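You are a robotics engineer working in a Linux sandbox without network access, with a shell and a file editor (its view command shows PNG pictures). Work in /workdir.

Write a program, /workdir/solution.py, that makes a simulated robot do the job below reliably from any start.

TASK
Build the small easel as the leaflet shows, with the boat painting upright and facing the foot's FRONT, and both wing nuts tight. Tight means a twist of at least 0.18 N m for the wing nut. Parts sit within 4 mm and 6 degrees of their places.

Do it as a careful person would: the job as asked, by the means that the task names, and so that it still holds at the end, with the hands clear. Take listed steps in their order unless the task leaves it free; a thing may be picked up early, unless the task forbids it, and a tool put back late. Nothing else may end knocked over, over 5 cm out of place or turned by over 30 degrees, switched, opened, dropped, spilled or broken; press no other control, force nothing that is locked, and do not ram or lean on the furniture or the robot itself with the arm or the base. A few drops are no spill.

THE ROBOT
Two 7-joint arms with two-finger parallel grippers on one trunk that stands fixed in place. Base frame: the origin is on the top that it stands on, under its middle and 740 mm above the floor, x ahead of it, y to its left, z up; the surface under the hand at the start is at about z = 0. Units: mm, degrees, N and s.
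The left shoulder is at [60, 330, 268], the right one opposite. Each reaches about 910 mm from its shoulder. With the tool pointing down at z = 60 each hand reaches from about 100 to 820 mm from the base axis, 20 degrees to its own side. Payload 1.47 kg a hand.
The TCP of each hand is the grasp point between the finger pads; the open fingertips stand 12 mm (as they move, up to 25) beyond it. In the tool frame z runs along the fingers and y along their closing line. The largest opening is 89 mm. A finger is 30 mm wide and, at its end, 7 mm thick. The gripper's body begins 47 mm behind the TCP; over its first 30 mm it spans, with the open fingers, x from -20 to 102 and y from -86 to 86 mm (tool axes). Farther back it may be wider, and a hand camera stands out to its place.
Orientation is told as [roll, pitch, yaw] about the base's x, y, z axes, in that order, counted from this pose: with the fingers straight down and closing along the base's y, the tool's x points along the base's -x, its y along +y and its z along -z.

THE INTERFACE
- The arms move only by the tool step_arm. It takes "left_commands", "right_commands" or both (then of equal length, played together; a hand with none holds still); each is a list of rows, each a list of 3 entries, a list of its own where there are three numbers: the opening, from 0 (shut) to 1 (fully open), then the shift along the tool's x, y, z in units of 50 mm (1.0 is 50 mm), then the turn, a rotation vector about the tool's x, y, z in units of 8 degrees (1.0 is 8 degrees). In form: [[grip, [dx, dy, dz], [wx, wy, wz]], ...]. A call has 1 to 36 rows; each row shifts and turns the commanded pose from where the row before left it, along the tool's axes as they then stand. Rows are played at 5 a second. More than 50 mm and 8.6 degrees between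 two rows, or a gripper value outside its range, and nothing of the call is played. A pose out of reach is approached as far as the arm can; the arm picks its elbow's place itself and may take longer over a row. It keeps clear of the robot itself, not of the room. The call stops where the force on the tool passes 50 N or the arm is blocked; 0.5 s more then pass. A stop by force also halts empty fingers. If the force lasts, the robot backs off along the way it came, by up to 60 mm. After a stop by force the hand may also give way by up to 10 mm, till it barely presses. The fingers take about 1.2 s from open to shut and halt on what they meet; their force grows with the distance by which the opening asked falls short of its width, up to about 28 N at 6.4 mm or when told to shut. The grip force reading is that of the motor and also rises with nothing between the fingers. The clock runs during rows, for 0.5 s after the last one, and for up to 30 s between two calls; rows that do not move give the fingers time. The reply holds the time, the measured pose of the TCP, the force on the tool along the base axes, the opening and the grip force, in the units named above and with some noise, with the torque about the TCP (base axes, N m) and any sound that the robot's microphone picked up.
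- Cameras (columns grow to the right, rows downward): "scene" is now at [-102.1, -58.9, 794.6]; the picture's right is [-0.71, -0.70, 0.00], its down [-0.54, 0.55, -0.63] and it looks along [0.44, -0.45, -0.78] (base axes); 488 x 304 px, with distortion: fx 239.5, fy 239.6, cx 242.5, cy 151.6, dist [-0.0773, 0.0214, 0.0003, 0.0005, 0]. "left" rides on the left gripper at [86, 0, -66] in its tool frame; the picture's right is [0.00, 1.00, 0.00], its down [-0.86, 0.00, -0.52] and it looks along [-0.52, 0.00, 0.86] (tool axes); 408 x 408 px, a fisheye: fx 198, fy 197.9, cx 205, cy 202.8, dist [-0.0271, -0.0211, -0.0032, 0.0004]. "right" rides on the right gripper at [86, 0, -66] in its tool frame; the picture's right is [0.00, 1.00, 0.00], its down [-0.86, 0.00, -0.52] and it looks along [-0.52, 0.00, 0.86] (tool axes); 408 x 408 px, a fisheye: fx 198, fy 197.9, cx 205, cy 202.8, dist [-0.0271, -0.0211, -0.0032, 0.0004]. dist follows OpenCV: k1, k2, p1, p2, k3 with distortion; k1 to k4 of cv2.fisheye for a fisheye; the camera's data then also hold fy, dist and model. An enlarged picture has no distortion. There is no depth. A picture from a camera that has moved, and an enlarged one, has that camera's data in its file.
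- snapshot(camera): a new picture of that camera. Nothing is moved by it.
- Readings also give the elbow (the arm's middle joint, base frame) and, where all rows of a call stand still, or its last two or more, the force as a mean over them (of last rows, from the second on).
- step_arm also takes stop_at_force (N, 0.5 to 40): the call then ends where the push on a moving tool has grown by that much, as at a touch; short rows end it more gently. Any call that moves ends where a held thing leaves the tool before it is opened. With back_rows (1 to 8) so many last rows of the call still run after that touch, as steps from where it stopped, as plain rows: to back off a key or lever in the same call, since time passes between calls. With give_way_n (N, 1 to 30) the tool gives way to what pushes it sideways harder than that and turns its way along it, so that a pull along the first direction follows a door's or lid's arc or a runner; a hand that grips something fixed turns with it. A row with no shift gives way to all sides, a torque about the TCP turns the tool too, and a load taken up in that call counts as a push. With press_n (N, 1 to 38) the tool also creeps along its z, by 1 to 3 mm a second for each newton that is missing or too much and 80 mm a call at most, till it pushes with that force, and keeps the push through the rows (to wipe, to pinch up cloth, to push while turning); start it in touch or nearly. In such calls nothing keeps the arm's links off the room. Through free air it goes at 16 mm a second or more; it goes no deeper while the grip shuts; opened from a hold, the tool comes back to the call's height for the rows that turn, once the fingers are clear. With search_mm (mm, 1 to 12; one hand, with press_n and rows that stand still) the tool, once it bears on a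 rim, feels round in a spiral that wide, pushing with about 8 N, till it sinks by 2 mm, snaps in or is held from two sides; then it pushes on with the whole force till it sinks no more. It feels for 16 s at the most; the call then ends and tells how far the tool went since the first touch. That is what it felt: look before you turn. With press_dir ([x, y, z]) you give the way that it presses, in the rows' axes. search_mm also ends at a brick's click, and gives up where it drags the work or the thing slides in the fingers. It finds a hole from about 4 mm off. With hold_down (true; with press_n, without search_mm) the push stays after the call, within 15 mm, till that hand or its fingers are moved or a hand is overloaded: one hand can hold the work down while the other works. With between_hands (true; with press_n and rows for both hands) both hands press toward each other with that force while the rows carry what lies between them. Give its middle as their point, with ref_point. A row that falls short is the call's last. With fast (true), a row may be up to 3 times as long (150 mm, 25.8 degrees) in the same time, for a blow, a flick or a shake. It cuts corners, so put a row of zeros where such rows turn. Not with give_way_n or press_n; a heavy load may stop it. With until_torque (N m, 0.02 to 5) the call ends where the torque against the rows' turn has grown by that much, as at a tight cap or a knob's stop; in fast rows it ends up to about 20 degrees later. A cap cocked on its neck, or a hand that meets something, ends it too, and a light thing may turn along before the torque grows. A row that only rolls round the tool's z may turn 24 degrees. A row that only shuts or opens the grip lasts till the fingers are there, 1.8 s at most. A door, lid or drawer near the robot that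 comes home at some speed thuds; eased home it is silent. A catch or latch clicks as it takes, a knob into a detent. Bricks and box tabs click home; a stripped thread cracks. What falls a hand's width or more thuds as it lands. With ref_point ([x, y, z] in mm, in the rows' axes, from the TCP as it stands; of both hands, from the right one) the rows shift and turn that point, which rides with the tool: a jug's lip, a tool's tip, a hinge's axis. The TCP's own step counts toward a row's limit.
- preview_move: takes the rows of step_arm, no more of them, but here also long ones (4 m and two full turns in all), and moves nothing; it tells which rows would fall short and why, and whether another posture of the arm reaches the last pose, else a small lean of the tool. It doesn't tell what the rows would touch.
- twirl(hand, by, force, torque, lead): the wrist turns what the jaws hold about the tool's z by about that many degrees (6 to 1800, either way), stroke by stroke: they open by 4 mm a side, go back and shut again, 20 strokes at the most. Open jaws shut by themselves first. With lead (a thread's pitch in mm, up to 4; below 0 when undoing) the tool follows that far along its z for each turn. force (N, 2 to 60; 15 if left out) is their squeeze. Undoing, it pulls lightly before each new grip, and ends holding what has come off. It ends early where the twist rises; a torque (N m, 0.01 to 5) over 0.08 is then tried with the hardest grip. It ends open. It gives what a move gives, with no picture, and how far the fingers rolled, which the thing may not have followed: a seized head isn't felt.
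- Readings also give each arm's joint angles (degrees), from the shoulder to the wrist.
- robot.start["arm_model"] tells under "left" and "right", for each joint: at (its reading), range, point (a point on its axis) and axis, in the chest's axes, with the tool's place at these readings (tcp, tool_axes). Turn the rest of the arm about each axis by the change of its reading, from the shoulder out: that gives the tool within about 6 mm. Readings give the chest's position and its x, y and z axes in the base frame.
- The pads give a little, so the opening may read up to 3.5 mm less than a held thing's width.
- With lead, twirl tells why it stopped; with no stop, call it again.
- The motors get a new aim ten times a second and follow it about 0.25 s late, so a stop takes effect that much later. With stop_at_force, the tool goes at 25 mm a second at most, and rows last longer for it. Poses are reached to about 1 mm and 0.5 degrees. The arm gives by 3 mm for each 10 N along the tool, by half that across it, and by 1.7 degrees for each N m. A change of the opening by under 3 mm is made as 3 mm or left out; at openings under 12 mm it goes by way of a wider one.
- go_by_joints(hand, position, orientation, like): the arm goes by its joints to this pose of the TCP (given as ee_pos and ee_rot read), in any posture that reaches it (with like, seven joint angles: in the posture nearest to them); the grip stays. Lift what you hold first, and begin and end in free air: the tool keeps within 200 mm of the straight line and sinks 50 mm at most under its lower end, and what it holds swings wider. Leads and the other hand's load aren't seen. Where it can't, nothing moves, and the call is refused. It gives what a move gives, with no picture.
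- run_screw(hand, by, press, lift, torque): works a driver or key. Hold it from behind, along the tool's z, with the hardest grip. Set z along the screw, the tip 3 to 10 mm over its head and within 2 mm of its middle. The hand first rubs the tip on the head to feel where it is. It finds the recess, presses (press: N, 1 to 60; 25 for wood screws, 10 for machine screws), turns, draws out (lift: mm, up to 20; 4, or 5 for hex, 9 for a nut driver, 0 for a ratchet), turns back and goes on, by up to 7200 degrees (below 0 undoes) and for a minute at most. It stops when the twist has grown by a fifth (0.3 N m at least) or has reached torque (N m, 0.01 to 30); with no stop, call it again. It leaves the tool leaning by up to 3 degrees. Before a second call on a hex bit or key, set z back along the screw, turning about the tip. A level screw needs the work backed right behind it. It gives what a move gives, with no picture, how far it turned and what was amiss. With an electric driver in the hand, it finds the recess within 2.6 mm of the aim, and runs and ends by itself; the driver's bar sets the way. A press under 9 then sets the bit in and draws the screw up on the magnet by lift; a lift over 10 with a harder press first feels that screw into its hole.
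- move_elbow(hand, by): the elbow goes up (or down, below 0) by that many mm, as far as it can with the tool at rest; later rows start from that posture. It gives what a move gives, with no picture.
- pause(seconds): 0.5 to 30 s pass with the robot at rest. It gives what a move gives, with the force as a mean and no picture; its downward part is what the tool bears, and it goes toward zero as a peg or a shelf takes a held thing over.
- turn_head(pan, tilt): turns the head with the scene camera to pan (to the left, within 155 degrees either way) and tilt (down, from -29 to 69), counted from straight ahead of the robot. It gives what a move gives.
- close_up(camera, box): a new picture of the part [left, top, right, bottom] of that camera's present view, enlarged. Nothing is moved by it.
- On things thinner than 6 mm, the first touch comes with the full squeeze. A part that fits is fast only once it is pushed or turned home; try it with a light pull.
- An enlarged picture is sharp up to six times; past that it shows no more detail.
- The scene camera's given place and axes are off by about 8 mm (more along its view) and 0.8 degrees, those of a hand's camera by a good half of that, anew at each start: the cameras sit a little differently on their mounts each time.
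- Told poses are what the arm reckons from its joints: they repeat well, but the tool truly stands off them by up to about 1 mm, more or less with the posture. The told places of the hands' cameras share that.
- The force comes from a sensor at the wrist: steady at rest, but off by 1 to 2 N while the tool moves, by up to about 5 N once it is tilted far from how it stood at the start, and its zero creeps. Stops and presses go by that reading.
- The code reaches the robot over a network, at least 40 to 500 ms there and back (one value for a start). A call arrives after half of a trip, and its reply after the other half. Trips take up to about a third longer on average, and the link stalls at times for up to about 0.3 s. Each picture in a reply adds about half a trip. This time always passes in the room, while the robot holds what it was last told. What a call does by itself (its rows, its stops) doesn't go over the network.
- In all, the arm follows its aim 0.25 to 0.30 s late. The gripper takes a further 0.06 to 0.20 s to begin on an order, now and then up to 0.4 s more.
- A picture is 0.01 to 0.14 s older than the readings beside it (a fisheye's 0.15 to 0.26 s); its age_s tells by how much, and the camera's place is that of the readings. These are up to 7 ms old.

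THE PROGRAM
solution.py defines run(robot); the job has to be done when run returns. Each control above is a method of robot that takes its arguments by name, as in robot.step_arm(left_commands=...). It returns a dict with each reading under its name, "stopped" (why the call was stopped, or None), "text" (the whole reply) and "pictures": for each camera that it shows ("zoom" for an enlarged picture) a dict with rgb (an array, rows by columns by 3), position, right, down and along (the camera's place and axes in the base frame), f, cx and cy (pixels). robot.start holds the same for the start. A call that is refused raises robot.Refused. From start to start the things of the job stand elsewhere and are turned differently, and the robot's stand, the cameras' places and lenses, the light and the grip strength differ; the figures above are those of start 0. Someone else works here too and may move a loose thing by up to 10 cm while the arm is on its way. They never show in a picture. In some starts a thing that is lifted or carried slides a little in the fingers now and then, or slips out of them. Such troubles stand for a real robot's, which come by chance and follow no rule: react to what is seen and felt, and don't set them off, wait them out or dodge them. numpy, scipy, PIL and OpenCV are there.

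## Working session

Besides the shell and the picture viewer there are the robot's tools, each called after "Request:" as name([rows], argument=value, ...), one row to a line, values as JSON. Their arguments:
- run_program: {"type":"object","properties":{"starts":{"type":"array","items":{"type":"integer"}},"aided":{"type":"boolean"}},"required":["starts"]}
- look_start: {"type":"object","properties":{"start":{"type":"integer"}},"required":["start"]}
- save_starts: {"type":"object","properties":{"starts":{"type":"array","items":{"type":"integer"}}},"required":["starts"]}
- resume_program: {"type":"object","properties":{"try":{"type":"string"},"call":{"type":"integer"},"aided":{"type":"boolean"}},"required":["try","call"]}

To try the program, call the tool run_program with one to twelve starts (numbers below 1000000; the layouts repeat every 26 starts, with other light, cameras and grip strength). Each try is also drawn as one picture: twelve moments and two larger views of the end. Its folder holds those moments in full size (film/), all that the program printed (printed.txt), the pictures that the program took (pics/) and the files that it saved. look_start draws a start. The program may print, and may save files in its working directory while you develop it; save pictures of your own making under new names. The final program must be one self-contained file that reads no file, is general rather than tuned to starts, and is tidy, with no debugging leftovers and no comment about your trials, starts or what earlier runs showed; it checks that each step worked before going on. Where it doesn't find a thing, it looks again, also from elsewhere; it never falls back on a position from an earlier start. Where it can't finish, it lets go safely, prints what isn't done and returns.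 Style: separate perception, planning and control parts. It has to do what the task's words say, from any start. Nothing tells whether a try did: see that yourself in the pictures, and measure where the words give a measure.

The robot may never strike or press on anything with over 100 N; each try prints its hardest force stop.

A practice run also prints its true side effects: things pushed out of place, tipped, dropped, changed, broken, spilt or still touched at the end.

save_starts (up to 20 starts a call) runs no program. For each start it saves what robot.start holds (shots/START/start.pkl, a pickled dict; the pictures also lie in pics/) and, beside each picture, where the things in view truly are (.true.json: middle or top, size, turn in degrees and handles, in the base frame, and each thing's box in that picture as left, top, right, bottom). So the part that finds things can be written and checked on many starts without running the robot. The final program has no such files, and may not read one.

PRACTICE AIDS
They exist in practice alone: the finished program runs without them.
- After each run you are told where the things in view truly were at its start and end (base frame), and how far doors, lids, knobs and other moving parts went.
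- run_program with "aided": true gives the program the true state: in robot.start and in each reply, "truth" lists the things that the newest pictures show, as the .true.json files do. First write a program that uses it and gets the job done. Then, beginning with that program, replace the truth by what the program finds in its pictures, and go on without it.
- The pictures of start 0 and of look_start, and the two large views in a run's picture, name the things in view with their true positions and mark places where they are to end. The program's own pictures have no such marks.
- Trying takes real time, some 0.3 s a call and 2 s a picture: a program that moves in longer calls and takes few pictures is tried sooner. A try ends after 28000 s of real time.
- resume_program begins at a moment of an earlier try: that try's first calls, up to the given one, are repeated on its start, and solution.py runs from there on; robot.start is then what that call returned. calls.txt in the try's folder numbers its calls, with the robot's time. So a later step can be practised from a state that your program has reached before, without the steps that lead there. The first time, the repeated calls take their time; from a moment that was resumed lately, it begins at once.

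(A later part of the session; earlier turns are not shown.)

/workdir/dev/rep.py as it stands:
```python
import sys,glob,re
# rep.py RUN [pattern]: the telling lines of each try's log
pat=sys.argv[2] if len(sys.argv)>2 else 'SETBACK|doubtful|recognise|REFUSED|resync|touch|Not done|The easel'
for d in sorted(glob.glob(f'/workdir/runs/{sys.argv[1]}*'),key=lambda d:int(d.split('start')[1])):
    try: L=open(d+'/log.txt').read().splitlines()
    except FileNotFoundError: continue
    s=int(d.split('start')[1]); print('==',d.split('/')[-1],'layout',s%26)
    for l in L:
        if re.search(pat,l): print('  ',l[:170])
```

Request:
run_program(starts=[181,182,183,184,185,186,187,188,189,190,191,192])

```text
start 181: the program ran to its end; ended at 1491 s after 830 calls; force stops 0; side effects: none; picture: runs/065_start181/film.png
truly, at the start (base frame, mm): easel foot middle [511.0, -196.0, 22.0], turned 130.0 degrees; notched back rail middle [348.0, 20.0, 13.0], turned -141.0 degrees; easel upright middle [556.0, -348.0, 7.0], turned 134.0 degrees; dipper cup middle [148.0, 90.0, 16.0], turned -78.0 degrees; easel upright middle [664.0, -362.0, 7.0], turned 143.0 degrees; dipper cup middle [101.0, -121.0, 16.0], turned -40.0 degrees; easel ledge middle [755.0, -455.0, 11.0], turned -155.0 degrees; small boat painting middle [257.0, -143.0, 68.0], turned 147.0 degrees; canvas clamp middle [421.0, -89.0, 11.0], turned -135.0 degrees; head rail middle [401.0, -17.0, 6.0], turned -136.0 degrees; wing nut middle [306.0, 116.0, 11.0], turned -161.0 degrees; wing nut middle [253.0, 38.0, 11.0], turned -140.0 degrees; leaflet middle [382.0, -549.0, 133.0], turned 143.0 degrees; canvas holder middle [257.0, -143.0, 15.0], turned 147.0 degrees
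truly, at the end (base frame, mm): easel foot middle [512.0, -195.0, 22.0], turned 130.0 degrees; notched back rail middle [470.0, -230.0, 17.0], turned 130.0 degrees; easel upright middle [560.0, -246.0, 125.0], turned -50.0 degrees; dipper cup middle [148.0, 90.0, 16.0], turned -78.0 degrees; easel upright middle [471.0, -138.0, 125.0], turned 128.0 degrees; dipper cup middle [101.0, -121.0, 16.0], turned -40.0 degrees; easel ledge middle [526.0, -183.0, 55.0], turned 130.0 degrees; small boat painting middle [529.0, -181.0, 116.0], turned 130.0 degrees; canvas clamp middle [522.0, -186.0, 179.0], turned 129.0 degrees; head rail middle [515.0, -191.0, 227.0], turned 130.0 degrees; wing nut middle [306.0, 138.0, 11.0], turned -25.0 degrees; wing nut middle [471.0, -138.0, 243.0], turned -102.0 degrees; canvas holder middle [257.0, -143.0, 15.0], turned 147.0 degrees
[125] Setback: the arm was stopped on its way: stopped (right hand): the held thing left the tool; the commanded pose is now the measured one.
[187] Setback: the fingers met something over the canvas clamp.
[212] Setback: the fingers met something over the canvas clamp.
[238] Setback: the fingers met something over the canvas clamp.
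[287] Setback: the arm has no way to fit the back rail.
[300] Setback: the arm has no way to fit the back rail.
[760] Setback: the arm has no way to fit the wing nut.
[828] Setback: the wing nut is not between the fingers.
[830] Not done: the wing nut is not fitted; the dipper cup is not fitted; the dipper cup is not fitted.

start 182: the program ran to its end; ended at 1307 s after 783 calls; force stops 0; side effects: none; picture: runs/065_start182/film.png
truly, at the start (base frame, mm): easel foot middle [441.0, -492.0, 22.0], turned 25.0 degrees; notched back rail middle [219.0, -142.0, 13.0], turned -179.0 degrees; easel upright middle [452.0, -644.0, 7.0], turned 94.0 degrees; dipper cup middle [225.0, -65.0, 16.0], turned 47.0 degrees; easel upright middle [368.0, -701.0, 7.0], turned 92.0 degrees; dipper cup middle [219.0, -243.0, 16.0], turned 154.0 degrees; easel ledge middle [424.0, -778.0, 11.0], turned -3.0 degrees; small boat painting middle [331.0, -249.0, 68.0], turned 95.0 degrees; canvas clamp middle [512.0, -327.0, 11.0], turned -177.0 degrees; head rail middle [493.0, -247.0, 6.0], turned 176.0 degrees; wing nut middle [590.0, -140.0, 9.0], turned 97.0 degrees; wing nut middle [497.0, -73.0, 11.0], turned 175.0 degrees; canvas holder middle [331.0, -249.0, 15.0], turned 95.0 degrees; leaflet middle [78.0, -636.0, 133.0], turned 84.0 degrees
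truly, at the end (base frame, mm): easel foot middle [442.0, -489.0, 22.0], turned 24.0 degrees; notched back rail middle [420.0, -439.0, 17.0], turned -156.0 degrees; easel upright middle [508.0, -465.0, 125.0], turned -158.0 degrees; dipper cup middle [554.0, -461.0, 58.0], turned 73.0 degrees; easel upright middle [381.0, -522.0, 125.0], turned 23.0 degrees; dipper cup middle [347.0, -554.0, 58.0], turned 5.0 degrees; easel ledge middle [449.0, -505.0, 55.0], turned 24.0 degrees; small boat painting middle [452.0, -508.0, 116.0], turned 24.0 degrees; canvas clamp middle [448.0, -501.0, 179.0], turned 24.0 degrees; head rail middle [444.0, -493.0, 227.0], turned -155.0 degrees; wing nut middle [381.0, -522.0, 243.0], turned 34.0 degrees; wing nut middle [508.0, -465.0, 243.0], turned -149.0 degrees; leaflet middle [78.0, -636.0, 133.0], turned 84.0 degrees
[783] The easel is built, and both wing nuts are tight.

start 183: the program ran to its end; ended at 1343 s after 776 calls; force stops 0; side effects: none; picture: runs/065_start183/film.png
truly, at the start (base frame, mm): easel foot middle [516.0, -183.0, 22.0], turned -104.0 degrees; notched back rail middle [436.0, 148.0, 13.0], turned -39.0 degrees; easel upright middle [612.0, -310.0, 7.0], turned 134.0 degrees; dipper cup middle [122.0, -108.0, 16.0], turned -108.0 degrees; easel upright middle [671.0, -333.0, 7.0], turned 138.0 degrees; dipper cup middle [146.0, 152.0, 16.0], turned 93.0 degrees; easel ledge middle [749.0, -395.0, 11.0], turned -150.0 degrees; small boat painting middle [264.0, -117.0, 68.0], turned 99.0 degrees; canvas clamp middle [446.0, -22.0, 11.0], turned -137.0 degrees; head rail middle [340.0, 43.0, 6.0], turned -122.0 degrees; wing nut middle [263.0, 156.0, 11.0], turned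 -145.0 degrees; wing nut middle [259.0, 84.0, 9.0], turned -137.0 degrees; leaflet middle [395.0, -489.0, 133.0], turned 136.0 degrees; canvas holder middle [264.0, -117.0, 15.0], turned 99.0 degrees
truly, at the end (base frame, mm): easel foot middle [519.0, -183.0, 22.0], turned -105.0 degrees; notched back rail middle [572.0, -197.0, 17.0], turned -105.0 degrees; easel upright middle [497.0, -249.0, 125.0], turned 73.0 degrees; dipper cup middle [470.0, -286.0, 58.0], turned 99.0 degrees; easel upright middle [532.0, -114.0, 125.0], turned -106.0 degrees; dipper cup middle [527.0, -69.0, 58.0], turned 102.0 degrees; easel ledge middle [502.0, -178.0, 55.0], turned -105.0 degrees; small boat painting middle [498.0, -178.0, 116.0], turned -105.0 degrees; canvas clamp middle [506.0, -179.0, 179.0], turned -105.0 degrees; head rail middle [515.0, -181.0, 227.0], turned -104.0 degrees; wing nut middle [497.0, -249.0, 243.0], turned -116.0 degrees; wing nut middle [532.0, -114.0, 243.0], turned -96.0 degrees; canvas holder middle [264.0, -117.0, 15.0], turned 99.0 degrees
[776] The easel is built, and both wing nuts are tight.

start 184: the program ran to its end; ended at 1169 s after 830 calls; force stops 0; side effects: none; picture: runs/065_start184/film.png
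truly, at the start (base frame, mm): easel foot middle [462.0, -218.0, 22.0], turned 146.0 degrees; notched back rail middle [445.0, 101.0, 13.0], turned 134.0 degrees; easel upright middle [643.0, -253.0, 7.0], turned 130.0 degrees; dipper cup middle [236.0, 176.0, 16.0], turned 131.0 degrees; easel upright middle [669.0, -309.0, 7.0], turned 133.0 degrees; dipper cup middle [128.0, -48.0, 16.0], turned -88.0 degrees; easel ledge middle [679.0, -408.0, 11.0], turned -138.0 degrees; small boat painting middle [233.0, -158.0, 68.0], turned 159.0 degrees; canvas clamp middle [364.0, -23.0, 11.0], turned -161.0 degrees; head rail middle [162.0, 51.0, 6.0], turned 145.0 degrees; wing nut middle [308.0, 71.0, 11.0], turned 171.0 degrees; wing nut middle [279.0, 121.0, 11.0], turned -142.0 degrees; leaflet middle [387.0, -536.0, 133.0], turned 142.0 degrees; canvas holder middle [233.0, -158.0, 15.0], turned 159.0 degrees
truly, at the end (base frame, mm): easel foot middle [464.0, -215.0, 22.0], turned 145.0 degrees; notched back rail middle [433.0, -261.0, 17.0], turned 145.0 degrees; easel upright middle [524.0, -251.0, 125.0], turned 144.0 degrees; dipper cup middle [382.0, -133.0, 58.0], turned 58.0 degrees; easel upright middle [409.0, -171.0, 125.0], turned 143.0 degrees; dipper cup middle [569.0, -262.0, 58.0], turned -147.0 degrees; easel ledge middle [474.0, -200.0, 55.0], turned 145.0 degrees; small boat painting middle [476.0, -198.0, 116.0], turned 145.0 degrees; canvas clamp middle [471.0, -204.0, 179.0], turned 145.0 degrees; head rail middle [466.0, -211.0, 227.0], turned 145.0 degrees; wing nut middle [524.0, -251.0, 243.0], turned 75.0 degrees; wing nut middle [409.0, -172.0, 243.0], turned -102.0 degrees
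[208] Setback: the arm was stopped on its way: stopped (right hand): the held thing left the tool; the commanded pose is now the measured one.
[830] The easel is built, and both wing nuts are tight.

start 185: the program ran to its end; ended at 1712 s after 1090 calls; force stops 0; side effects: none; picture: runs/065_start185/film.png
truly, at the start (base frame, mm): easel foot middle [566.0, -396.0, 22.0], turned 153.0 degrees; notched back rail middle [414.0, -114.0, 13.0], turned -143.0 degrees; easel upright middle [704.0, -473.0, 7.0], turned 132.0 degrees; dipper cup middle [243.0, -57.0, 16.0], turned -161.0 degrees; easel upright middle [741.0, -522.0, 7.0], turned 137.0 degrees; dipper cup middle [356.0, 79.0, 16.0], turned 128.0 degrees; easel ledge middle [797.0, -653.0, 11.0], turned 78.0 degrees; small boat painting middle [360.0, -324.0, 68.0], turned 97.0 degrees; canvas clamp middle [520.0, -208.0, 11.0], turned -140.0 degrees; head rail middle [492.0, -122.0, 6.0], turned -141.0 degrees; wing nut middle [329.0, -38.0, 11.0], turned -125.0 degrees; wing nut middle [444.0, 5.0, 11.0], turned -123.0 degrees; leaflet middle [450.0, -654.0, 133.0], turned 135.0 degrees; canvas holder middle [360.0, -324.0, 15.0], turned 97.0 degrees
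truly, at the end (base frame, mm): easel foot middle [566.0, -396.0, 22.0], turned 150.0 degrees; notched back rail middle [539.0, -444.0, 17.0], turned 150.0 degrees; easel upright middle [629.0, -426.0, 125.0], turned 148.0 degrees; dipper cup middle [673.0, -434.0, 58.0], turned 91.0 degrees; easel upright middle [508.0, -357.0, 125.0], turned -31.0 degrees; dipper cup middle [478.0, -320.0, 58.0], turned 56.0 degrees; easel ledge middle [575.0, -380.0, 55.0], turned 150.0 degrees; small boat painting middle [577.0, -378.0, 116.0], turned 150.0 degrees; canvas clamp middle [573.0, -384.0, 179.0], turned 150.0 degrees; head rail middle [568.0, -392.0, 227.0], turned 151.0 degrees; wing nut middle [629.0, -427.0, 243.0], turned -142.0 degrees; wing nut middle [508.0, -358.0, 243.0], turned -118.0 degrees; leaflet middle [446.0, -656.0, 133.0], turned 136.0 degrees
[172] Setback: the arm was stopped on its way: stopped (right hand): the held thing left the tool; the commanded pose is now the measured one.
[841] Setback: the arm falls short of its aim.
[875] Setback: there is no free way for the arm.
[1090] The easel is built, and both wing nuts are tight.

start 186: the program ran to its end; ended at 1464 s after 965 calls; force stops 0; side effects: none; picture: runs/065_start186/film.png
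truly, at the start (base frame, mm): easel foot middle [622.0, -226.0, 22.0], turned 150.0 degrees; notched back rail middle [167.0, -131.0, 13.0], turned 43.0 degrees; easel upright middle [700.0, -360.0, 7.0], turned 134.0 degrees; dipper cup middle [256.0, 34.0, 16.0], turned -97.0 degrees; easel upright middle [739.0, -390.0, 7.0], turned 135.0 degrees; dipper cup middle [427.0, -250.0, 16.0], turned -89.0 degrees; easel ledge middle [830.0, -479.0, 11.0], turned -169.0 degrees; small boat painting middle [317.0, -178.0, 68.0], turned 138.0 degrees; canvas clamp middle [505.0, -99.0, 11.0], turned -143.0 degrees; head rail middle [442.0, -8.0, 6.0], turned -162.0 degrees; wing nut middle [377.0, 98.0, 9.0], turned -58.0 degrees; wing nut middle [318.0, 24.0, 11.0], turned -136.0 degrees; canvas holder middle [317.0, -178.0, 15.0], turned 138.0 degrees; leaflet middle [386.0, -552.0, 133.0], turned 142.0 degrees
truly, at the end (base frame, mm): easel foot middle [620.0, -228.0, 22.0], turned 150.0 degrees; notched back rail middle [593.0, -276.0, 17.0], turned -30.0 degrees; easel upright middle [562.0, -189.0, 125.0], turned -31.0 degrees; dipper cup middle [729.0, -266.0, 58.0], turned 174.0 degrees; easel upright middle [683.0, -259.0, 125.0], turned -32.0 degrees; dipper cup middle [532.0, -153.0, 58.0], turned -59.0 degrees; easel ledge middle [629.0, -213.0, 55.0], turned 150.0 degrees; small boat painting middle [630.0, -210.0, 116.0], turned 150.0 degrees; canvas clamp middle [627.0, -216.0, 179.0], turned 150.0 degrees; head rail middle [623.0, -224.0, 227.0], turned 150.0 degrees; wing nut middle [562.0, -189.0, 243.0], turned -101.0 degrees; wing nut middle [683.0, -259.0, 243.0], turned -122.0 degrees; leaflet middle [386.0, -552.0, 133.0], turned 142.0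 degrees
[542] Setback: the head rail has moved.
[965] The easel is built, and both wing nuts are tight.

start 187: the program ran to its end; ended at 1110 s after 778 calls; force stops 0; side effects: none; picture: runs/065_start187/film.png
truly, at the start (base frame, mm): easel foot middle [629.0, -244.0, 22.0], turned -167.0 degrees; notched back rail middle [465.0, -4.0, 13.0], turned -131.0 degrees; easel upright middle [674.0, -458.0, 7.0], turned 136.0 degrees; dipper cup middle [290.0, -34.0, 16.0], turned 116.0 degrees; easel upright middle [788.0, -421.0, 7.0], turned 134.0 degrees; dipper cup middle [341.0, 98.0, 16.0], turned -28.0 degrees; easel ledge middle [830.0, -541.0, 11.0], turned 24.0 degrees; small boat painting middle [375.0, -197.0, 68.0], turned 120.0 degrees; canvas clamp middle [527.0, -125.0, 11.0], turned -135.0 degrees; head rail middle [493.0, -80.0, 6.0], turned -138.0 degrees; wing nut middle [437.0, 66.0, 11.0], turned -172.0 degrees; wing nut middle [348.0, -77.0, 11.0], turned -105.0 degrees; leaflet middle [442.0, -596.0, 133.0], turned 139.0 degrees; canvas holder middle [375.0, -197.0, 15.0], turned 120.0 degrees
truly, at the end (base frame, mm): easel foot middle [592.0, -254.0, 22.0], turned -144.0 degrees; notched back rail middle [624.0, -299.0, 17.0], turned -144.0 degrees; easel upright middle [646.0, -209.0, 125.0], turned -146.0 degrees; dipper cup middle [488.0, -302.0, 58.0], turned 70.0 degrees; easel upright middle [533.0, -291.0, 125.0], turned -145.0 degrees; dipper cup middle [672.0, -171.0, 58.0], turned -37.0 degrees; easel ledge middle [582.0, -239.0, 55.0], turned -144.0 degrees; small boat painting middle [580.0, -236.0, 116.0], turned -144.0 degrees; canvas clamp middle [584.0, -243.0, 179.0], turned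 -144.0 degrees; head rail middle [589.0, -249.0, 227.0], turned -144.0 degrees; wing nut middle [646.0, -209.0, 243.0], turned -97.0 degrees; wing nut middle [533.0, -291.0, 243.0], turned -95.0 degrees; canvas holder middle [375.0, -197.0, 15.0], turned 120.0 degrees
[778] The easel is built, and both wing nuts are tight.

start 188: the program ran to its end; ended at 1279 s after 884 calls; force stops 0; side effects: none; picture: runs/065_start188/film.png
truly, at the start (base frame, mm): easel foot middle [566.0, -290.0, 22.0], turned 128.0 degrees; notched back rail middle [521.0, -124.0, 13.0], turned -128.0 degrees; easel upright middle [685.0, -357.0, 7.0], turned 135.0 degrees; dipper cup middle [129.0, -125.0, 16.0], turned 137.0 degrees; easel upright middle [753.0, -435.0, 7.0], turned 121.0 degrees; dipper cup middle [205.0, -42.0, 16.0], turned -99.0 degrees; easel ledge middle [832.0, -495.0, 11.0], turned 41.0 degrees; small boat painting middle [318.0, -175.0, 68.0], turned 147.0 degrees; canvas clamp middle [486.0, -75.0, 11.0], turned -136.0 degrees; head rail middle [446.0, -5.0, 6.0], turned -152.0 degrees; wing nut middle [386.0, 94.0, 9.0], turned 62.0 degrees; wing nut middle [296.0, 26.0, 9.0], turned 45.0 degrees; leaflet middle [468.0, -502.0, 133.0], turned 133.0 degrees; canvas holder middle [318.0, -175.0, 15.0], turned 147.0 degrees
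truly, at the end (base frame, mm): easel foot middle [565.0, -291.0, 22.0], turned 128.0 degrees; notched back rail middle [521.0, -325.0, 17.0], turned 128.0 degrees; easel upright middle [526.0, -233.0, 125.0], turned -54.0 degrees; dipper cup middle [650.0, -370.0, 58.0], turned -45.0 degrees; easel upright middle [611.0, -344.0, 125.0], turned -53.0 degrees; dipper cup middle [513.0, -188.0, 58.0], turned -85.0 degrees; easel ledge middle [579.0, -281.0, 55.0], turned 127.0 degrees; small boat painting middle [582.0, -279.0, 116.0], turned 127.0 degrees; canvas clamp middle [576.0, -283.0, 179.0], turned 127.0 degrees; head rail middle [568.0, -289.0, 227.0], turned 127.0 degrees; wing nut middle [611.0, -344.0, 243.0], turned 58.0 degrees; wing nut middle [526.0, -234.0, 243.0], turned 82.0 degrees; leaflet middle [468.0, -502.0, 133.0], turned 133.0 degrees
[129] Setback: the hand met something.
[781] Setback: the dipper cup is not between the fingers.
[884] The easel is built, and both wing nuts are tight.

start 189: the program ran to its end; ended at 1767 s after 977 calls; force stops 0; side effects: none; picture: runs/065_start189/film.png
truly, at the start (base frame, mm): easel foot middle [551.0, -260.0, 22.0], turned 136.0 degrees; notched back rail middle [394.0, -6.0, 13.0], turned -127.0 degrees; easel upright middle [698.0, -296.0, 7.0], turned 136.0 degrees; dipper cup middle [499.0, 0.0, 16.0], turned -67.0 degrees; easel upright middle [720.0, -377.0, 7.0], turned 148.0 degrees; dipper cup middle [471.0, -362.0, 16.0], turned -11.0 degrees; easel ledge middle [732.0, -517.0, 11.0], turned -125.0 degrees; small boat painting middle [296.0, -157.0, 68.0], turned 163.0 degrees; canvas clamp middle [666.0, -135.0, 11.0], turned -48.0 degrees; head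 rail middle [482.0, -157.0, 6.0], turned -133.0 degrees; wing nut middle [396.0, 84.0, 11.0], turned -171.0 degrees; wing nut middle [320.0, 44.0, 9.0], turned -86.0 degrees; leaflet middle [370.0, -564.0, 133.0], turned 129.0 degrees; canvas holder middle [296.0, -157.0, 15.0], turned 163.0 degrees
truly, at the end (base frame, mm): easel foot middle [521.0, -230.0, 22.0], turned 159.0 degrees; notched back rail middle [502.0, -281.0, 17.0], turned 159.0 degrees; easel upright middle [458.0, -201.0, 125.0], turned 157.0 degrees; dipper cup middle [635.0, -251.0, 58.0], turned -109.0 degrees; easel upright middle [588.0, -250.0, 125.0], turned -22.0 degrees; dipper cup middle [424.0, -171.0, 58.0], turned 97.0 degrees; easel ledge middle [528.0, -213.0, 55.0], turned 159.0 degrees; small boat painting middle [530.0, -210.0, 116.0], turned 159.0 degrees; canvas clamp middle [526.0, -217.0, 179.0], turned 159.0 degrees; head rail middle [524.0, -226.0, 227.0], turned 160.0 degrees; wing nut middle [458.0, -201.0, 243.0], turned -112.0 degrees; wing nut middle [588.0, -250.0, 243.0], turned -112.0 degrees
[145] Setback: the wing nut has moved.
[318] Setback: the fingers met something over the upright.
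[977] The easel is built, and both wing nuts are tight.

start 190: the program ran to its end; ended at 1174 s after 786 calls; force stops 0; side effects: none; picture: runs/065_start190/film.png
truly, at the start (base frame, mm): easel foot middle [575.0, -326.0, 22.0], turned 151.0 degrees; notched back rail middle [183.0, -9.0, 13.0], turned 150.0 degrees; easel upright middle [717.0, -394.0, 7.0], turned 137.0 degrees; dipper cup middle [129.0, -133.0, 16.0], turned 98.0 degrees; easel upright middle [731.0, -464.0, 7.0], turned 129.0 degrees; dipper cup middle [254.0, -152.0, 16.0], turned 127.0 degrees; easel ledge middle [829.0, -564.0, 11.0], turned 38.0 degrees; small boat painting middle [341.0, -256.0, 68.0], turned 129.0 degrees; canvas clamp middle [481.0, -163.0, 11.0], turned -134.0 degrees; head rail middle [388.0, -91.0, 6.0], turned -123.0 degrees; wing nut middle [287.0, 8.0, 11.0], turned -133.0 degrees; wing nut middle [364.0, -23.0, 11.0], turned -157.0 degrees; leaflet middle [382.0, -531.0, 133.0], turned 133.0 degrees; canvas holder middle [341.0, -256.0, 15.0], turned 129.0 degrees
truly, at the end (base frame, mm): easel foot middle [575.0, -329.0, 22.0], turned 150.0 degrees; notched back rail middle [548.0, -376.0, 17.0], turned 150.0 degrees; easel upright middle [638.0, -359.0, 125.0], turned -31.0 degrees; dipper cup middle [684.0, -367.0, 58.0], turned -47.0 degrees; easel upright middle [517.0, -290.0, 125.0], turned 149.0 degrees; dipper cup middle [487.0, -254.0, 58.0], turned 155.0 degrees; easel ledge middle [584.0, -313.0, 55.0], turned 150.0 degrees; small boat painting middle [586.0, -310.0, 116.0], turned 150.0 degrees; canvas clamp middle [582.0, -317.0, 179.0], turned 150.0 degrees; head rail middle [578.0, -324.0, 227.0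], turned 151.0 degrees; wing nut middle [517.0, -290.0, 243.0], turned -119.0 degrees; wing nut middle [638.0, -359.0, 243.0], turned -115.0 degrees; leaflet middle [382.0, -531.0, 133.0], turned 133.0 degrees
[786] The easel is built, and both wing nuts are tight.

start 191: the program ran to its end; ended at 1143 s after 755 calls; force stops 0; side effects: none; picture: runs/065_start191/film.png
truly, at the start (base frame, mm): easel foot middle [599.0, -232.0, 22.0], turned 158.0 degrees; notched back rail middle [421.0, 5.0, 13.0], turned -136.0 degrees; easel upright middle [676.0, -383.0, 7.0], turned 137.0 degrees; dipper cup middle [303.0, 71.0, 16.0], turned 40.0 degrees; easel upright middle [736.0, -395.0, 7.0], turned 135.0 degrees; dipper cup middle [99.0, -89.0, 16.0], turned 17.0 degrees; easel ledge middle [784.0, -510.0, 11.0], turned -110.0 degrees; small boat painting middle [296.0, -165.0, 68.0], turned 104.0 degrees; canvas clamp middle [487.0, -91.0, 11.0], turned -127.0 degrees; head rail middle [432.0, -37.0, 6.0], turned -135.0 degrees; wing nut middle [418.0, 86.0, 11.0], turned -133.0 degrees; wing nut middle [231.0, -20.0, 11.0], turned -121.0 degrees; leaflet middle [406.0, -508.0, 133.0], turned 130.0 degrees; canvas holder middle [296.0, -165.0, 15.0], turned 104.0 degrees
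truly, at the end (base frame, mm): easel foot middle [600.0, -231.0, 22.0], turned 158.0 degrees; notched back rail middle [580.0, -282.0, 17.0], turned 158.0 degrees; easel upright middle [537.0, -200.0, 125.0], turned -24.0 degrees; dipper cup middle [503.0, -170.0, 58.0], turned 50.0 degrees; easel upright middle [667.0, -252.0, 125.0], turned -23.0 degrees; dipper cup middle [713.0, -254.0, 58.0], turned -104.0 degrees; easel ledge middle [607.0, -214.0, 55.0], turned 158.0 degrees; small boat painting middle [609.0, -211.0, 116.0], turned 158.0 degrees; canvas clamp middle [605.0, -218.0, 179.0], turned 158.0 degrees; head rail middle [602.0, -226.0, 227.0], turned 159.0 degrees; wing nut middle [667.0, -252.0, 243.0], turned -112.0 degrees; wing nut middle [537.0, -200.0, 243.0], turned -114.0 degrees; leaflet middle [406.0, -508.0, 133.0], turned 130.0 degrees
[755] The easel is built, and both wing nuts are tight.

start 192: the program ran to its end; ended at 1284 s after 834 calls; force stops 0; side effects: none; picture: runs/065_start192/film.png
truly, at the start (base frame, mm): easel foot middle [597.0, -270.0, 22.0], turned 137.0 degrees; notched back rail middle [426.0, 33.0, 13.0], turned -136.0 degrees; easel upright middle [682.0, -361.0, 7.0], turned 133.0 degrees; dipper cup middle [194.0, -61.0, 16.0], turned -174.0 degrees; easel upright middle [746.0, -374.0, 7.0], turned 137.0 degrees; dipper cup middle [289.0, 148.0, 16.0], turned -172.0 degrees; easel ledge middle [817.0, -467.0, 11.0], turned -113.0 degrees; small boat painting middle [287.0, -175.0, 68.0], turned 127.0 degrees; canvas clamp middle [473.0, -144.0, 11.0], turned -142.0 degrees; head rail middle [451.0, -46.0, 6.0], turned -149.0 degrees; wing nut middle [342.0, 110.0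, 11.0], turned -122.0 degrees; wing nut middle [314.0, 33.0, 11.0], turned -103.0 degrees; leaflet middle [433.0, -497.0, 133.0], turned 131.0 degrees; canvas holder middle [287.0, -175.0, 15.0], turned 127.0 degrees
truly, at the end (base frame, mm): easel foot middle [599.0, -269.0, 22.0], turned 137.0 degrees; notched back rail middle [561.0, -309.0, 17.0], turned 137.0 degrees; easel upright middle [552.0, -218.0, 125.0], turned -45.0 degrees; dipper cup middle [696.0, -332.0, 58.0], turned 63.0 degrees; easel upright middle [654.0, -313.0, 125.0], turned -45.0 degrees; dipper cup middle [532.0, -176.0, 58.0], turned 104.0 degrees; easel ledge middle [612.0, -256.0, 55.0], turned 137.0 degrees; small boat painting middle [614.0, -255.0, 116.0], turned 137.0 degrees; canvas clamp middle [609.0, -259.0, 179.0], turned 137.0 degrees; head rail middle [603.0, -264.0, 227.0], turned 137.0 degrees; wing nut middle [653.0, -313.0, 243.0], turned -116.0 degrees; wing nut middle [552.0, -218.0, 243.0], turned -114.0 degrees; leaflet middle [433.0, -497.0, 133.0], turned 131.0 degrees
[186] Setback: the upright is not where it was.
[834] The easel is built, and both wing nuts are tight.
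```

```bash
cd /workdir/dev; wc -l src/*.py; python rep.py 065 'SETBACK|CRASH|REFUSED' | head -80
```

```text
   106 src/a_geometry.py
   188 src/b_shapes.py
   340 src/c_catalogue.py
   248 src/d_vision.py
   310 src/e_search.py
   108 src/f_kinematics.py
   560 src/g_planning.py
   145 src/h_control.py
   272 src/i_worker.py
   173 src/i_worker2.py
   323 src/j_job.py
  2773 total
== 065_start181 layout 25
   [125] SETBACK the arm was stopped on its way: stopped (right hand): the held thing left the tool; the commanded pose is now the measured one stopped (right hand): the hel
   [187] SETBACK the fingers met something over the canvas clamp stopped in row 2 (right hand): the force on the tool changed by as much as was asked; the commanded pose now
   [212] SETBACK the fingers met something over the canvas clamp stopped in row 2 (right hand): the force on the tool changed by as much as was asked; the commanded pose now
   [238] SETBACK the fingers met something over the canvas clamp stopped in row 2 (right hand): the force on the tool changed by as much as was asked; the commanded pose now
   [287] SETBACK the arm has no way to fit the back rail None [185.  188.2  65.1] 53.5
   [300] SETBACK the arm has no way to fit the back rail None [197.2 -21.2 382.7] 88.4
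   [760] SETBACK the arm has no way to fit the wing nut None [ 468.2 -137.   282.1] 45.9
   [828] SETBACK the wing nut is not between the fingers None [278.2 137.9  28.7] 15.8
== 065_start182 layout 0
== 065_start183 layout 1
== 065_start184 layout 2
   [208] SETBACK the arm was stopped on its way: stopped (right hand): the held thing left the tool; the commanded pose is now the measured one stopped (right hand): the hel
== 065_start185 layout 3
   [172] SETBACK the arm was stopped on its way: stopped (right hand): the held thing left the tool; the commanded pose is now the measured one stopped (right hand): the hel
   [841] SETBACK the arm falls short of its aim None [ 684.1 -446.1  105. ] 34.6
   [875] SETBACK there is no free way for the arm None [ 664.8 -719.2  193. ] 88.9
== 065_start186 layout 4
   [542] SETBACK the head rail has moved None [442.8  -8.6  81.7] 57.2
== 065_start187 layout 5
== 065_start188 layout 6
   [129] SETBACK the hand met something stopped in row 3 (right hand): the held thing left the tool; the commanded pose is now the measured one [214.6 149.8  59.3] 33.9
   REFUSED [ 66.  12.   3. 139.  47.  -7.  26.] [ 81.  39.   0. 126.  81. -54. -18.]
   [781] SETBACK the dipper cup is not between the fingers stopped in row 4 (right hand): the held thing left the tool; the commanded pose is now the measured one [ 135.1 -1
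== 065_start189 layout 7
   [145] SETBACK the wing nut has moved None [314.1  45.7  80.3] 68.6
   [318] SETBACK the fingers met something over the upright stopped in row 2 (right hand): the force on the tool changed by as much as was asked; the commanded pose now lies
== 065_start190 layout 8
== 065_start191 layout 9
== 065_start192 layout 10
   [186] SETBACK the upright is not where it was None [ 748.1 -371.5   86.5] 52.0
```

```bash
cd /workdir/dev; cat src/j_job.py
```

```text
# ======================================================================================
# The job: the leaflet's steps
# ======================================================================================

ATTEMPTS = 8
LAST_ROLL = 85
TIGHT = 0.3
ASIDE = {RAIL: (60, 40, 25), UPRIGHT: (40, 25), LEDGE: (85, 60, 40), PAINTING: (40, 25), CLAMP: (85, 60, 40),
         HEAD_RAIL: (75, 55, 35), NUT: (40, 25), CUP: (40, 25, 15)}
SOCKET_SHAPES = {UPRIGHT: make_upright().shape.drop_edges(lambda x, y, z: z < 160)}


class Builder(Scout):
    """Puts the easel together, part by part."""

    def __init__(self, robot):
        super().__init__(robot)
        self.tight = []

    def sockets(self, kind, place):
        """The built things that a part goes onto, each with the point of it that the part meets first."""
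        if kind in (RAIL, UPRIGHT):
            points = along_x((-SPAN, SPAN), 55, 28) if kind is RAIL else [place[:3, 3] + 22 * Z]
            return [(self.scene.foot, np.array(points))]
        if kind in (PAINTING, CUP):
            ledge, = self.scene.built(LEDGE)
            points = along_x((-SPAN, SPAN), -3, 12) if kind is PAINTING else [(place[0, 3], -3, 12)]
            return [(ledge, np.array(points))]
        return [(upright, np.array([(0, 0, 222)])) for upright in self.scene.built(UPRIGHT)
                if kind is not NUT or upright.place[0, 3] == place[0, 3]]

    def aim(self, place, target):
        """Look at the sockets from both sides, the part in hand, and tell the pose that the part is to take."""
        arm, kind = self.arm, self.held.kind
        sockets = self.sockets(kind, place)
        turned = pose(axes=(inverse(self.scene.foot.pose) @ target)[:3, :3])
        entry = kind.waiting(target) @ self.hold.tool
        obstacles = self.planner.obstacles([self.held])
        spots = [apply(host.pose, point) + box_corners(box(-20, 20, -20, 20, -20, 14))
                 for host, points in sockets for point in points]
        views = []
        for side in (1, -1):
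            for offset, rise in itertools.product(ASIDE[kind], (10, -8)):
                aside = raised(entry, rise) @ shift(y=side * offset)
                if self.planner.is_open(line(arm.tool, aside), arm.posture, self.bulk, obstacles):
                    self.glide(aside)
                    views += self.pictures(*spots, wide=False)
                    break
        self.glide(entry)
        views = views or self.pictures(*spots, wide=False)
        seen = []
        for host, points in sockets:
            pivot = pose(apply(host.pose, points).mean(0))
            shape = SOCKET_SHAPES.get(host.kind, host.kind.shape)
            others = self.scene.around(host, self.held)
            fit = fit_shape(shape, host.pose, views, [2.5, 2.5, 1, 0.3, 0.3, 0.8], pivot, others)
            note('socket', host, fit, views, pivot, shape)  # DEV
            if fit.support < 0.4:
                raise Setback(f'the {host.kind.name} is not where it was')
            seen += list(apply(fit.pose, points))
            self.scene.move(host, host.kind.level(fit.pose))
        meant = np.vstack([apply(np.eye(4) if host.place is None else host.place, points) for host, points in sockets])
        if len(seen) == 2:
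            yaw = bearing(seen[1] - seen[0]) - bearing(meant[1] - meant[0])
        else:
            yaw = bearing((sockets[0][0] if kind is not NUT else self.scene.foot).pose[:3, 0])
        frame = pose(np.mean(seen, 0)) @ turn(Z, yaw) @ pose(-meant.mean(0))
        return frame @ place @ turned

    def prepare(self):
        """Move whatever lies awkwardly for the steps to come."""
        for _ in range(8):
            transfer = self.planner.preparation()
            if transfer is None:
                break
            with self.wary_of(transfer):
                self.move(transfer)

    @contextlib.contextmanager
    def wary_of(self, transfer):
        """If the transfer fails, make the planner a little shy of its grasp."""
        ends = [T @ transfer.grasp.tool for T in (transfer.thing.pose, transfer.target)]
        try:
            yield
        except Setback:
            self.planner.shunned += [(tool, 0.45) for tool in ends]
            raise

    def build_in(self, kind):
        if not self.scene.loose(kind):
            raise Setback(f'no loose {kind.name} is in sight')
        transfer = self.planner.next_fitting(kind)
        if transfer is None or transfer.cost > Planner.AWKWARD:
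            self.prepare()
            transfer = self.planner.next_fitting(kind)
        if transfer is None:
            raise Setback(f'the arm has no way to fit the {kind.name}')
        thing, place = transfer.thing, nearest_place(self.scene, kind, transfer.target)
        note('plan', kind.name, transfer.grasp.cost, transfer.cost, transfer.opening, transfer.hover.round(), transfer.entry.round())  # DEV
        with self.wary_of(transfer):
            self.take(transfer)
            self.travel(transfer.entry)
            target = self.aim(place, transfer.target)
            self.measure_hold()
            idle_torque = self.arm.torque[2]
            target = self.lower(target)
        if kind is NUT:
            centre = apply(self.arm.aim, inverse(self.hold.tool)[:3, 3] * [1, 0, 1])
            target = pose((*centre[:2], target[2, 3])) @ turn(Z, bearing(thing.pose[:3, 0]))
        thing.pose, thing.place, thing.doubt = target, place, 0.5
        self.held = None
        if kind is NUT:
            self.fasten(thing, idle_torque)
        self.release(42 if kind is NUT else 8)
        self.confirm(thing)

    def sink(self, T, beyond):
        """Lower the held part to so far beyond this pose, or till it touches; tells how far above the pose it is."""
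        tool = T @ self.hold.tool
        self.arm.glide(raised(tool, -beyond), step=5, stop_at_force=6)
        self.arm.rest()
        self.check_hold()
        return self.arm.tool[2, 3] - tool[2, 3]

    def tip_in(self, seat):
        """Start the back rail in its close slots edge first, if there is room to tip it.

        Tells where its seat is then, and how far above that the rail hangs.
        """
        arm, foot = self.arm, self.scene.foot
        obstacles = self.planner.obstacles([self.held, foot])
        sides = [side for side in (1, -1)
                 if self.planner.is_open(tipping(seat, side) @ self.hold.tool, arm.posture, self.bulk, obstacles)]
        for side, along in itertools.product(sides[:1], (0, 0.6, -0.6, 1.2, -1.2, 1.8, -1.8)):
            over, dipped, *righting = tipping(seat @ shift(x=along), side)
            arm.hold_at(over @ self.hold.tool)
            short = self.sink(dipped, 0)
            note('dip', side, along, short)  # DEV
            if short < 1.5:
                arm.follow(np.array(righting) @ self.hold.tool, stop_at_force=8)
                pushed = pose((*righting[-1][:2, 3], seat[2, 3]), seat[:3, :3])
                self.scene.move(foot, pushed @ inverse(seat) @ foot.pose)
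                return pushed, righting[-1][2, 3] - seat[2, 3]
            self.glide(over @ self.hold.tool)
            self.measure_hold()
        return seat, RAIL.travel + 4

    def lower(self, target):
        """Lower the held part onto its seat and tell its pose; where it lands on a rim, feel round in a spiral."""
        arm, kind = self.arm, self.held.kind
        across = unit(arm.tool[:3, 1] * [1, 1, 0])
        self.way_out = [raised(target, kind.travel + 22) @ self.hold.tool, kind.waiting(target) @ self.hold.tool]
        self.glide(self.way_out[0])
        target, height = self.tip_in(target) if kind is RAIL else (target, kind.travel + 4)
        for k in range(12):
            ahead, aside = np.sqrt(k) * np.array([np.cos(2.4 * k), np.sin(2.4 * k)]) * kind.play
            tried = pose(ahead * np.cross(across, Z) + aside * across) @ target @ turn(Z, 0.3 * ((k + 1) % 3 - 1))
            arm.hold_at(raised(tried, height) @ self.hold.tool)
            left = self.sink(tried, 4)
            note('down', pose_twist(inverse(target) @ self.held.pose), arm.force, arm.torque)  # DEV
            if left < min(4, kind.travel / 2):
                self.glide(raised(arm.aim, arm.tool[2, 3] - arm.aim[2, 3]))
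                self.measure_hold()
                return target
            self.glide(raised(arm.aim, 4))
            if kind is UPRIGHT and abs(left - kind.travel) < 5:
                # The touch tells how far down the tenon reaches, so that the picture can tell how it has swung.
                self.hold, left = replace(self.hold, tool=raised(self.hold.tool, left - kind.travel)), kind.travel
                self.measure_hold(SWINGS)
            else:
                self.measure_hold()
            height = left + 4
        raise Setback(f'the {kind.name} does not go down into its place')

    def fasten(self, nut, idle_torque):
        """Run the gripped nut down its stud, half a turn at a time, and tighten it."""
        for _ in range(24):
            if self.arm.roll > LAST_ROLL - 10:
                self.grip_anew(nut)
            if self.turn_on(nut) and self.tighten(nut, idle_torque):
                self.tight.append(nut)
                return
        raise Setback('a wing nut does not come tight')

    def screw(self, nut, angle):
        """Reckon where a nut is after it was turned clockwise by the angle."""
        lowest = (self.scene.foot.pose @ nut.place)[2, 3] - THREAD
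        nut.pose = raised(nut.pose @ turn(Z, -angle), max(-PITCH * angle / 360, lowest - nut.pose[2, 3]))

    def turn_on(self, nut):
        """Turn the gripped nut as far as the wrist goes; tells whether it came to bear before that."""
        arm = self.arm
        axis, roll = pose(nut.pose[:3, 3]), arm.roll
        angles = np.linspace(0, LAST_ROLL - roll, int((LAST_ROLL - roll) / 8) + 2)[1:]
        tools = [axis @ turn(Z, -angle) @ inverse(axis) @ arm.aim for angle in angles]
        stopped = arm.follow(tools, press_n=3, until_torque=0.07)
        self.screw(nut, arm.roll - roll)
        note('stroke', arm.tool[2, 3] - (nut.pose @ NUT.grasps[0].tool)[2, 3], arm.force, arm.torque, arm.roll, bool(stopped))  # DEV
        return bool(stopped)

    def grip_anew(self, nut):
        """Let go of the nut, turn back by half a turn and grip its wings again; higher up if the hub is caught."""
        arm = self.arm
        arm.jaws(46)
        upright = pose(nut.pose[:3, 3] + (NUT.grasps[0].tool[2, 3] + 0.8) * Z, TOOL_DOWN)
        tool = upright @ turn(Z, bearing(-X) - bearing(arm.aim[:3, 0]))
        arm.aim = raised(arm.aim, arm.tool[2, 3] - arm.aim[2, 3])
        if arm.follow([tool @ turn(Z, -angle) for angle in range(0, 181, 20)]):
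            raise Setback('the fingers met something beside the wing nut')
        for _ in range(3):
            arm.jaws(0)
            if abs(arm.opening - NUT.grasps[0].width) < 2.5:
                return
            note('hub', arm.opening)  # DEV
            arm.jaws(46)
            nut.pose = raised(nut.pose, 2)
            self.glide(raised(arm.aim, 2))
        raise Setback('the wings of the nut are not between the fingers')

    def tighten(self, nut, idle_torque):
        """Turn the nut on in small steps, pressing down so that the easel stays put; tells whether it came tight."""
        arm = self.arm
        arm.aim, roll, twist = arm.tool, arm.roll, 0
        arm.play([arm.row()] * 6, press_n=10)
        while twist < TIGHT and arm.roll < roll + 60 and not arm.follow([arm.aim @ turn(Z, 2.5)]):
            arm.rest()
            twist = arm.torque[2] - idle_torque
            note('tighten', arm.force, arm.torque, arm.roll, arm.opening)  # DEV
        self.screw(nut, arm.roll - roll)
        arm.aim = raised(arm.aim, arm.tool[2, 3] - arm.aim[2, 3] - 0.3 * arm.force[2])
        self.glide(raised(arm.aim, 3))
        return twist >= TIGHT

    def refasten(self, nut):
        """Take hold again of a nut that was left slack on its stud, and fasten it."""
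        transfer = self.planner.regripping(nut)
        if transfer is None:
            raise Setback('the arm has no way to a slack wing nut')
        self.reach_round(transfer)
        idle_torque = self.arm.torque[2]
        self.arm.jaws(0)
        nut.pose, nut.doubt = pose((*self.arm.aim[:2, 3], nut.pose[2, 3])) @ turn(Z, bearing(self.arm.aim[:3, 0])), 0.5
        self.fasten(nut, idle_torque)
        self.release(42)

    def confirm(self, part):
        """See that a part which was just let go has stayed in its place; if in doubt, look from all round."""
        placed = part.pose
        seen = self.sight(part, self.arm.tool[:3, 3])
        distance, part.pose = apart(placed, part.pose)[0], placed
        note('confirm', seen, distance)  # DEV
        if not seen or distance > 3:
            self.inspect_easel()

    def inspect_easel(self):
        """Look at the easel from all round, and count as built just those parts that are seen in their places."""
        scene, foot = self.scene, self.scene.foot
        due = [Thing(kind, foot.pose @ place, 0.5, place) for kind in scene.steps_left()[:1] if kind in scene.missing()
               for place in scene.free_places(kind)]
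        built = scene.with_riders(foot)
        self.arm.jaws(WIDEST)
        sides = bearing(foot.pose[:3, 1]) + np.array([45, 135, 225, 315])
        views = self.look_round(np.vstack([part.corners for part in built + due]), 380, sides)
        keep('inspect', views)  # DEV
        fit = measure(foot, views, scene, 4)
        if fit.support < 0.5:
            raise Setback('the easel is not where it was')
        scene.move(foot, FOOT.level(fit.pose))
        astray = []
        for part in [part for part in built if part is not foot] + due:
            seen = seen_in_place(part, views, scene, 0.65 if part in due else 0.35)
            if seen is not None:
                part.pose = foot.pose @ part.place if part.kind is UPRIGHT else seen
                scene += [part] * (part in due)
            elif part in built:
                scene.remove(part)
                astray.append(part.kind.name)
        self.tight = [nut for nut in self.tight if nut.pose[2, 3] < (foot.pose @ nut.place)[2, 3] - THREAD / 2]
        if astray:
            raise Setback('out of place: ' + ', '.join(astray))

    def slack_nuts(self):
        return [nut for nut in self.scene.built(NUT) if nut not in self.tight]

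    def work(self):
        """Do what is left of the job, from whatever state a setback has left."""
        self.free_hands()
        self.survey()
        if len(self.scene.with_riders(self.scene.foot)) > 1 or self.scene.missing():
            self.inspect_easel()
        for nut in self.slack_nuts():
            self.refasten(nut)
        self.prepare()
        for kind in self.scene.steps_left():
            self.build_in(kind)
        self.inspect_easel()
        if self.undone():
            raise Setback('the last look shows work left to do')

    def undone(self):
        return ([f'the {kind.name} is not fitted' for kind in self.scene.steps_left()]
                + ['a wing nut is not tight' for _ in self.slack_nuts()])


def run(robot):
    robot = Spy(robot)  # DEV
    builder = Builder(robot)
    _B[0] = builder  # DEV
    for _ in range(ATTEMPTS):
        try:
            builder.work()
            break
        except Exception as trouble:    # whatever it was, the next attempt starts from free hands and a fresh look
            out('CRASH', __import__('traceback').format_exc()) if not isinstance(trouble, Setback) else None  # DEV
            print(f'Setback: {trouble}.')
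            note('SETBACK', trouble, builder.arm.readings['stopped'], builder.arm.tool[:3, 3], builder.arm.opening)  # DEV
    else:
        with contextlib.suppress(Setback, robot.Refused):
            builder.free_hands()
    undone = builder.undone()
    print('Not done: ' + '; '.join(undone) + '.' if undone else 'The easel is built, and both wing nuts are tight.')
```

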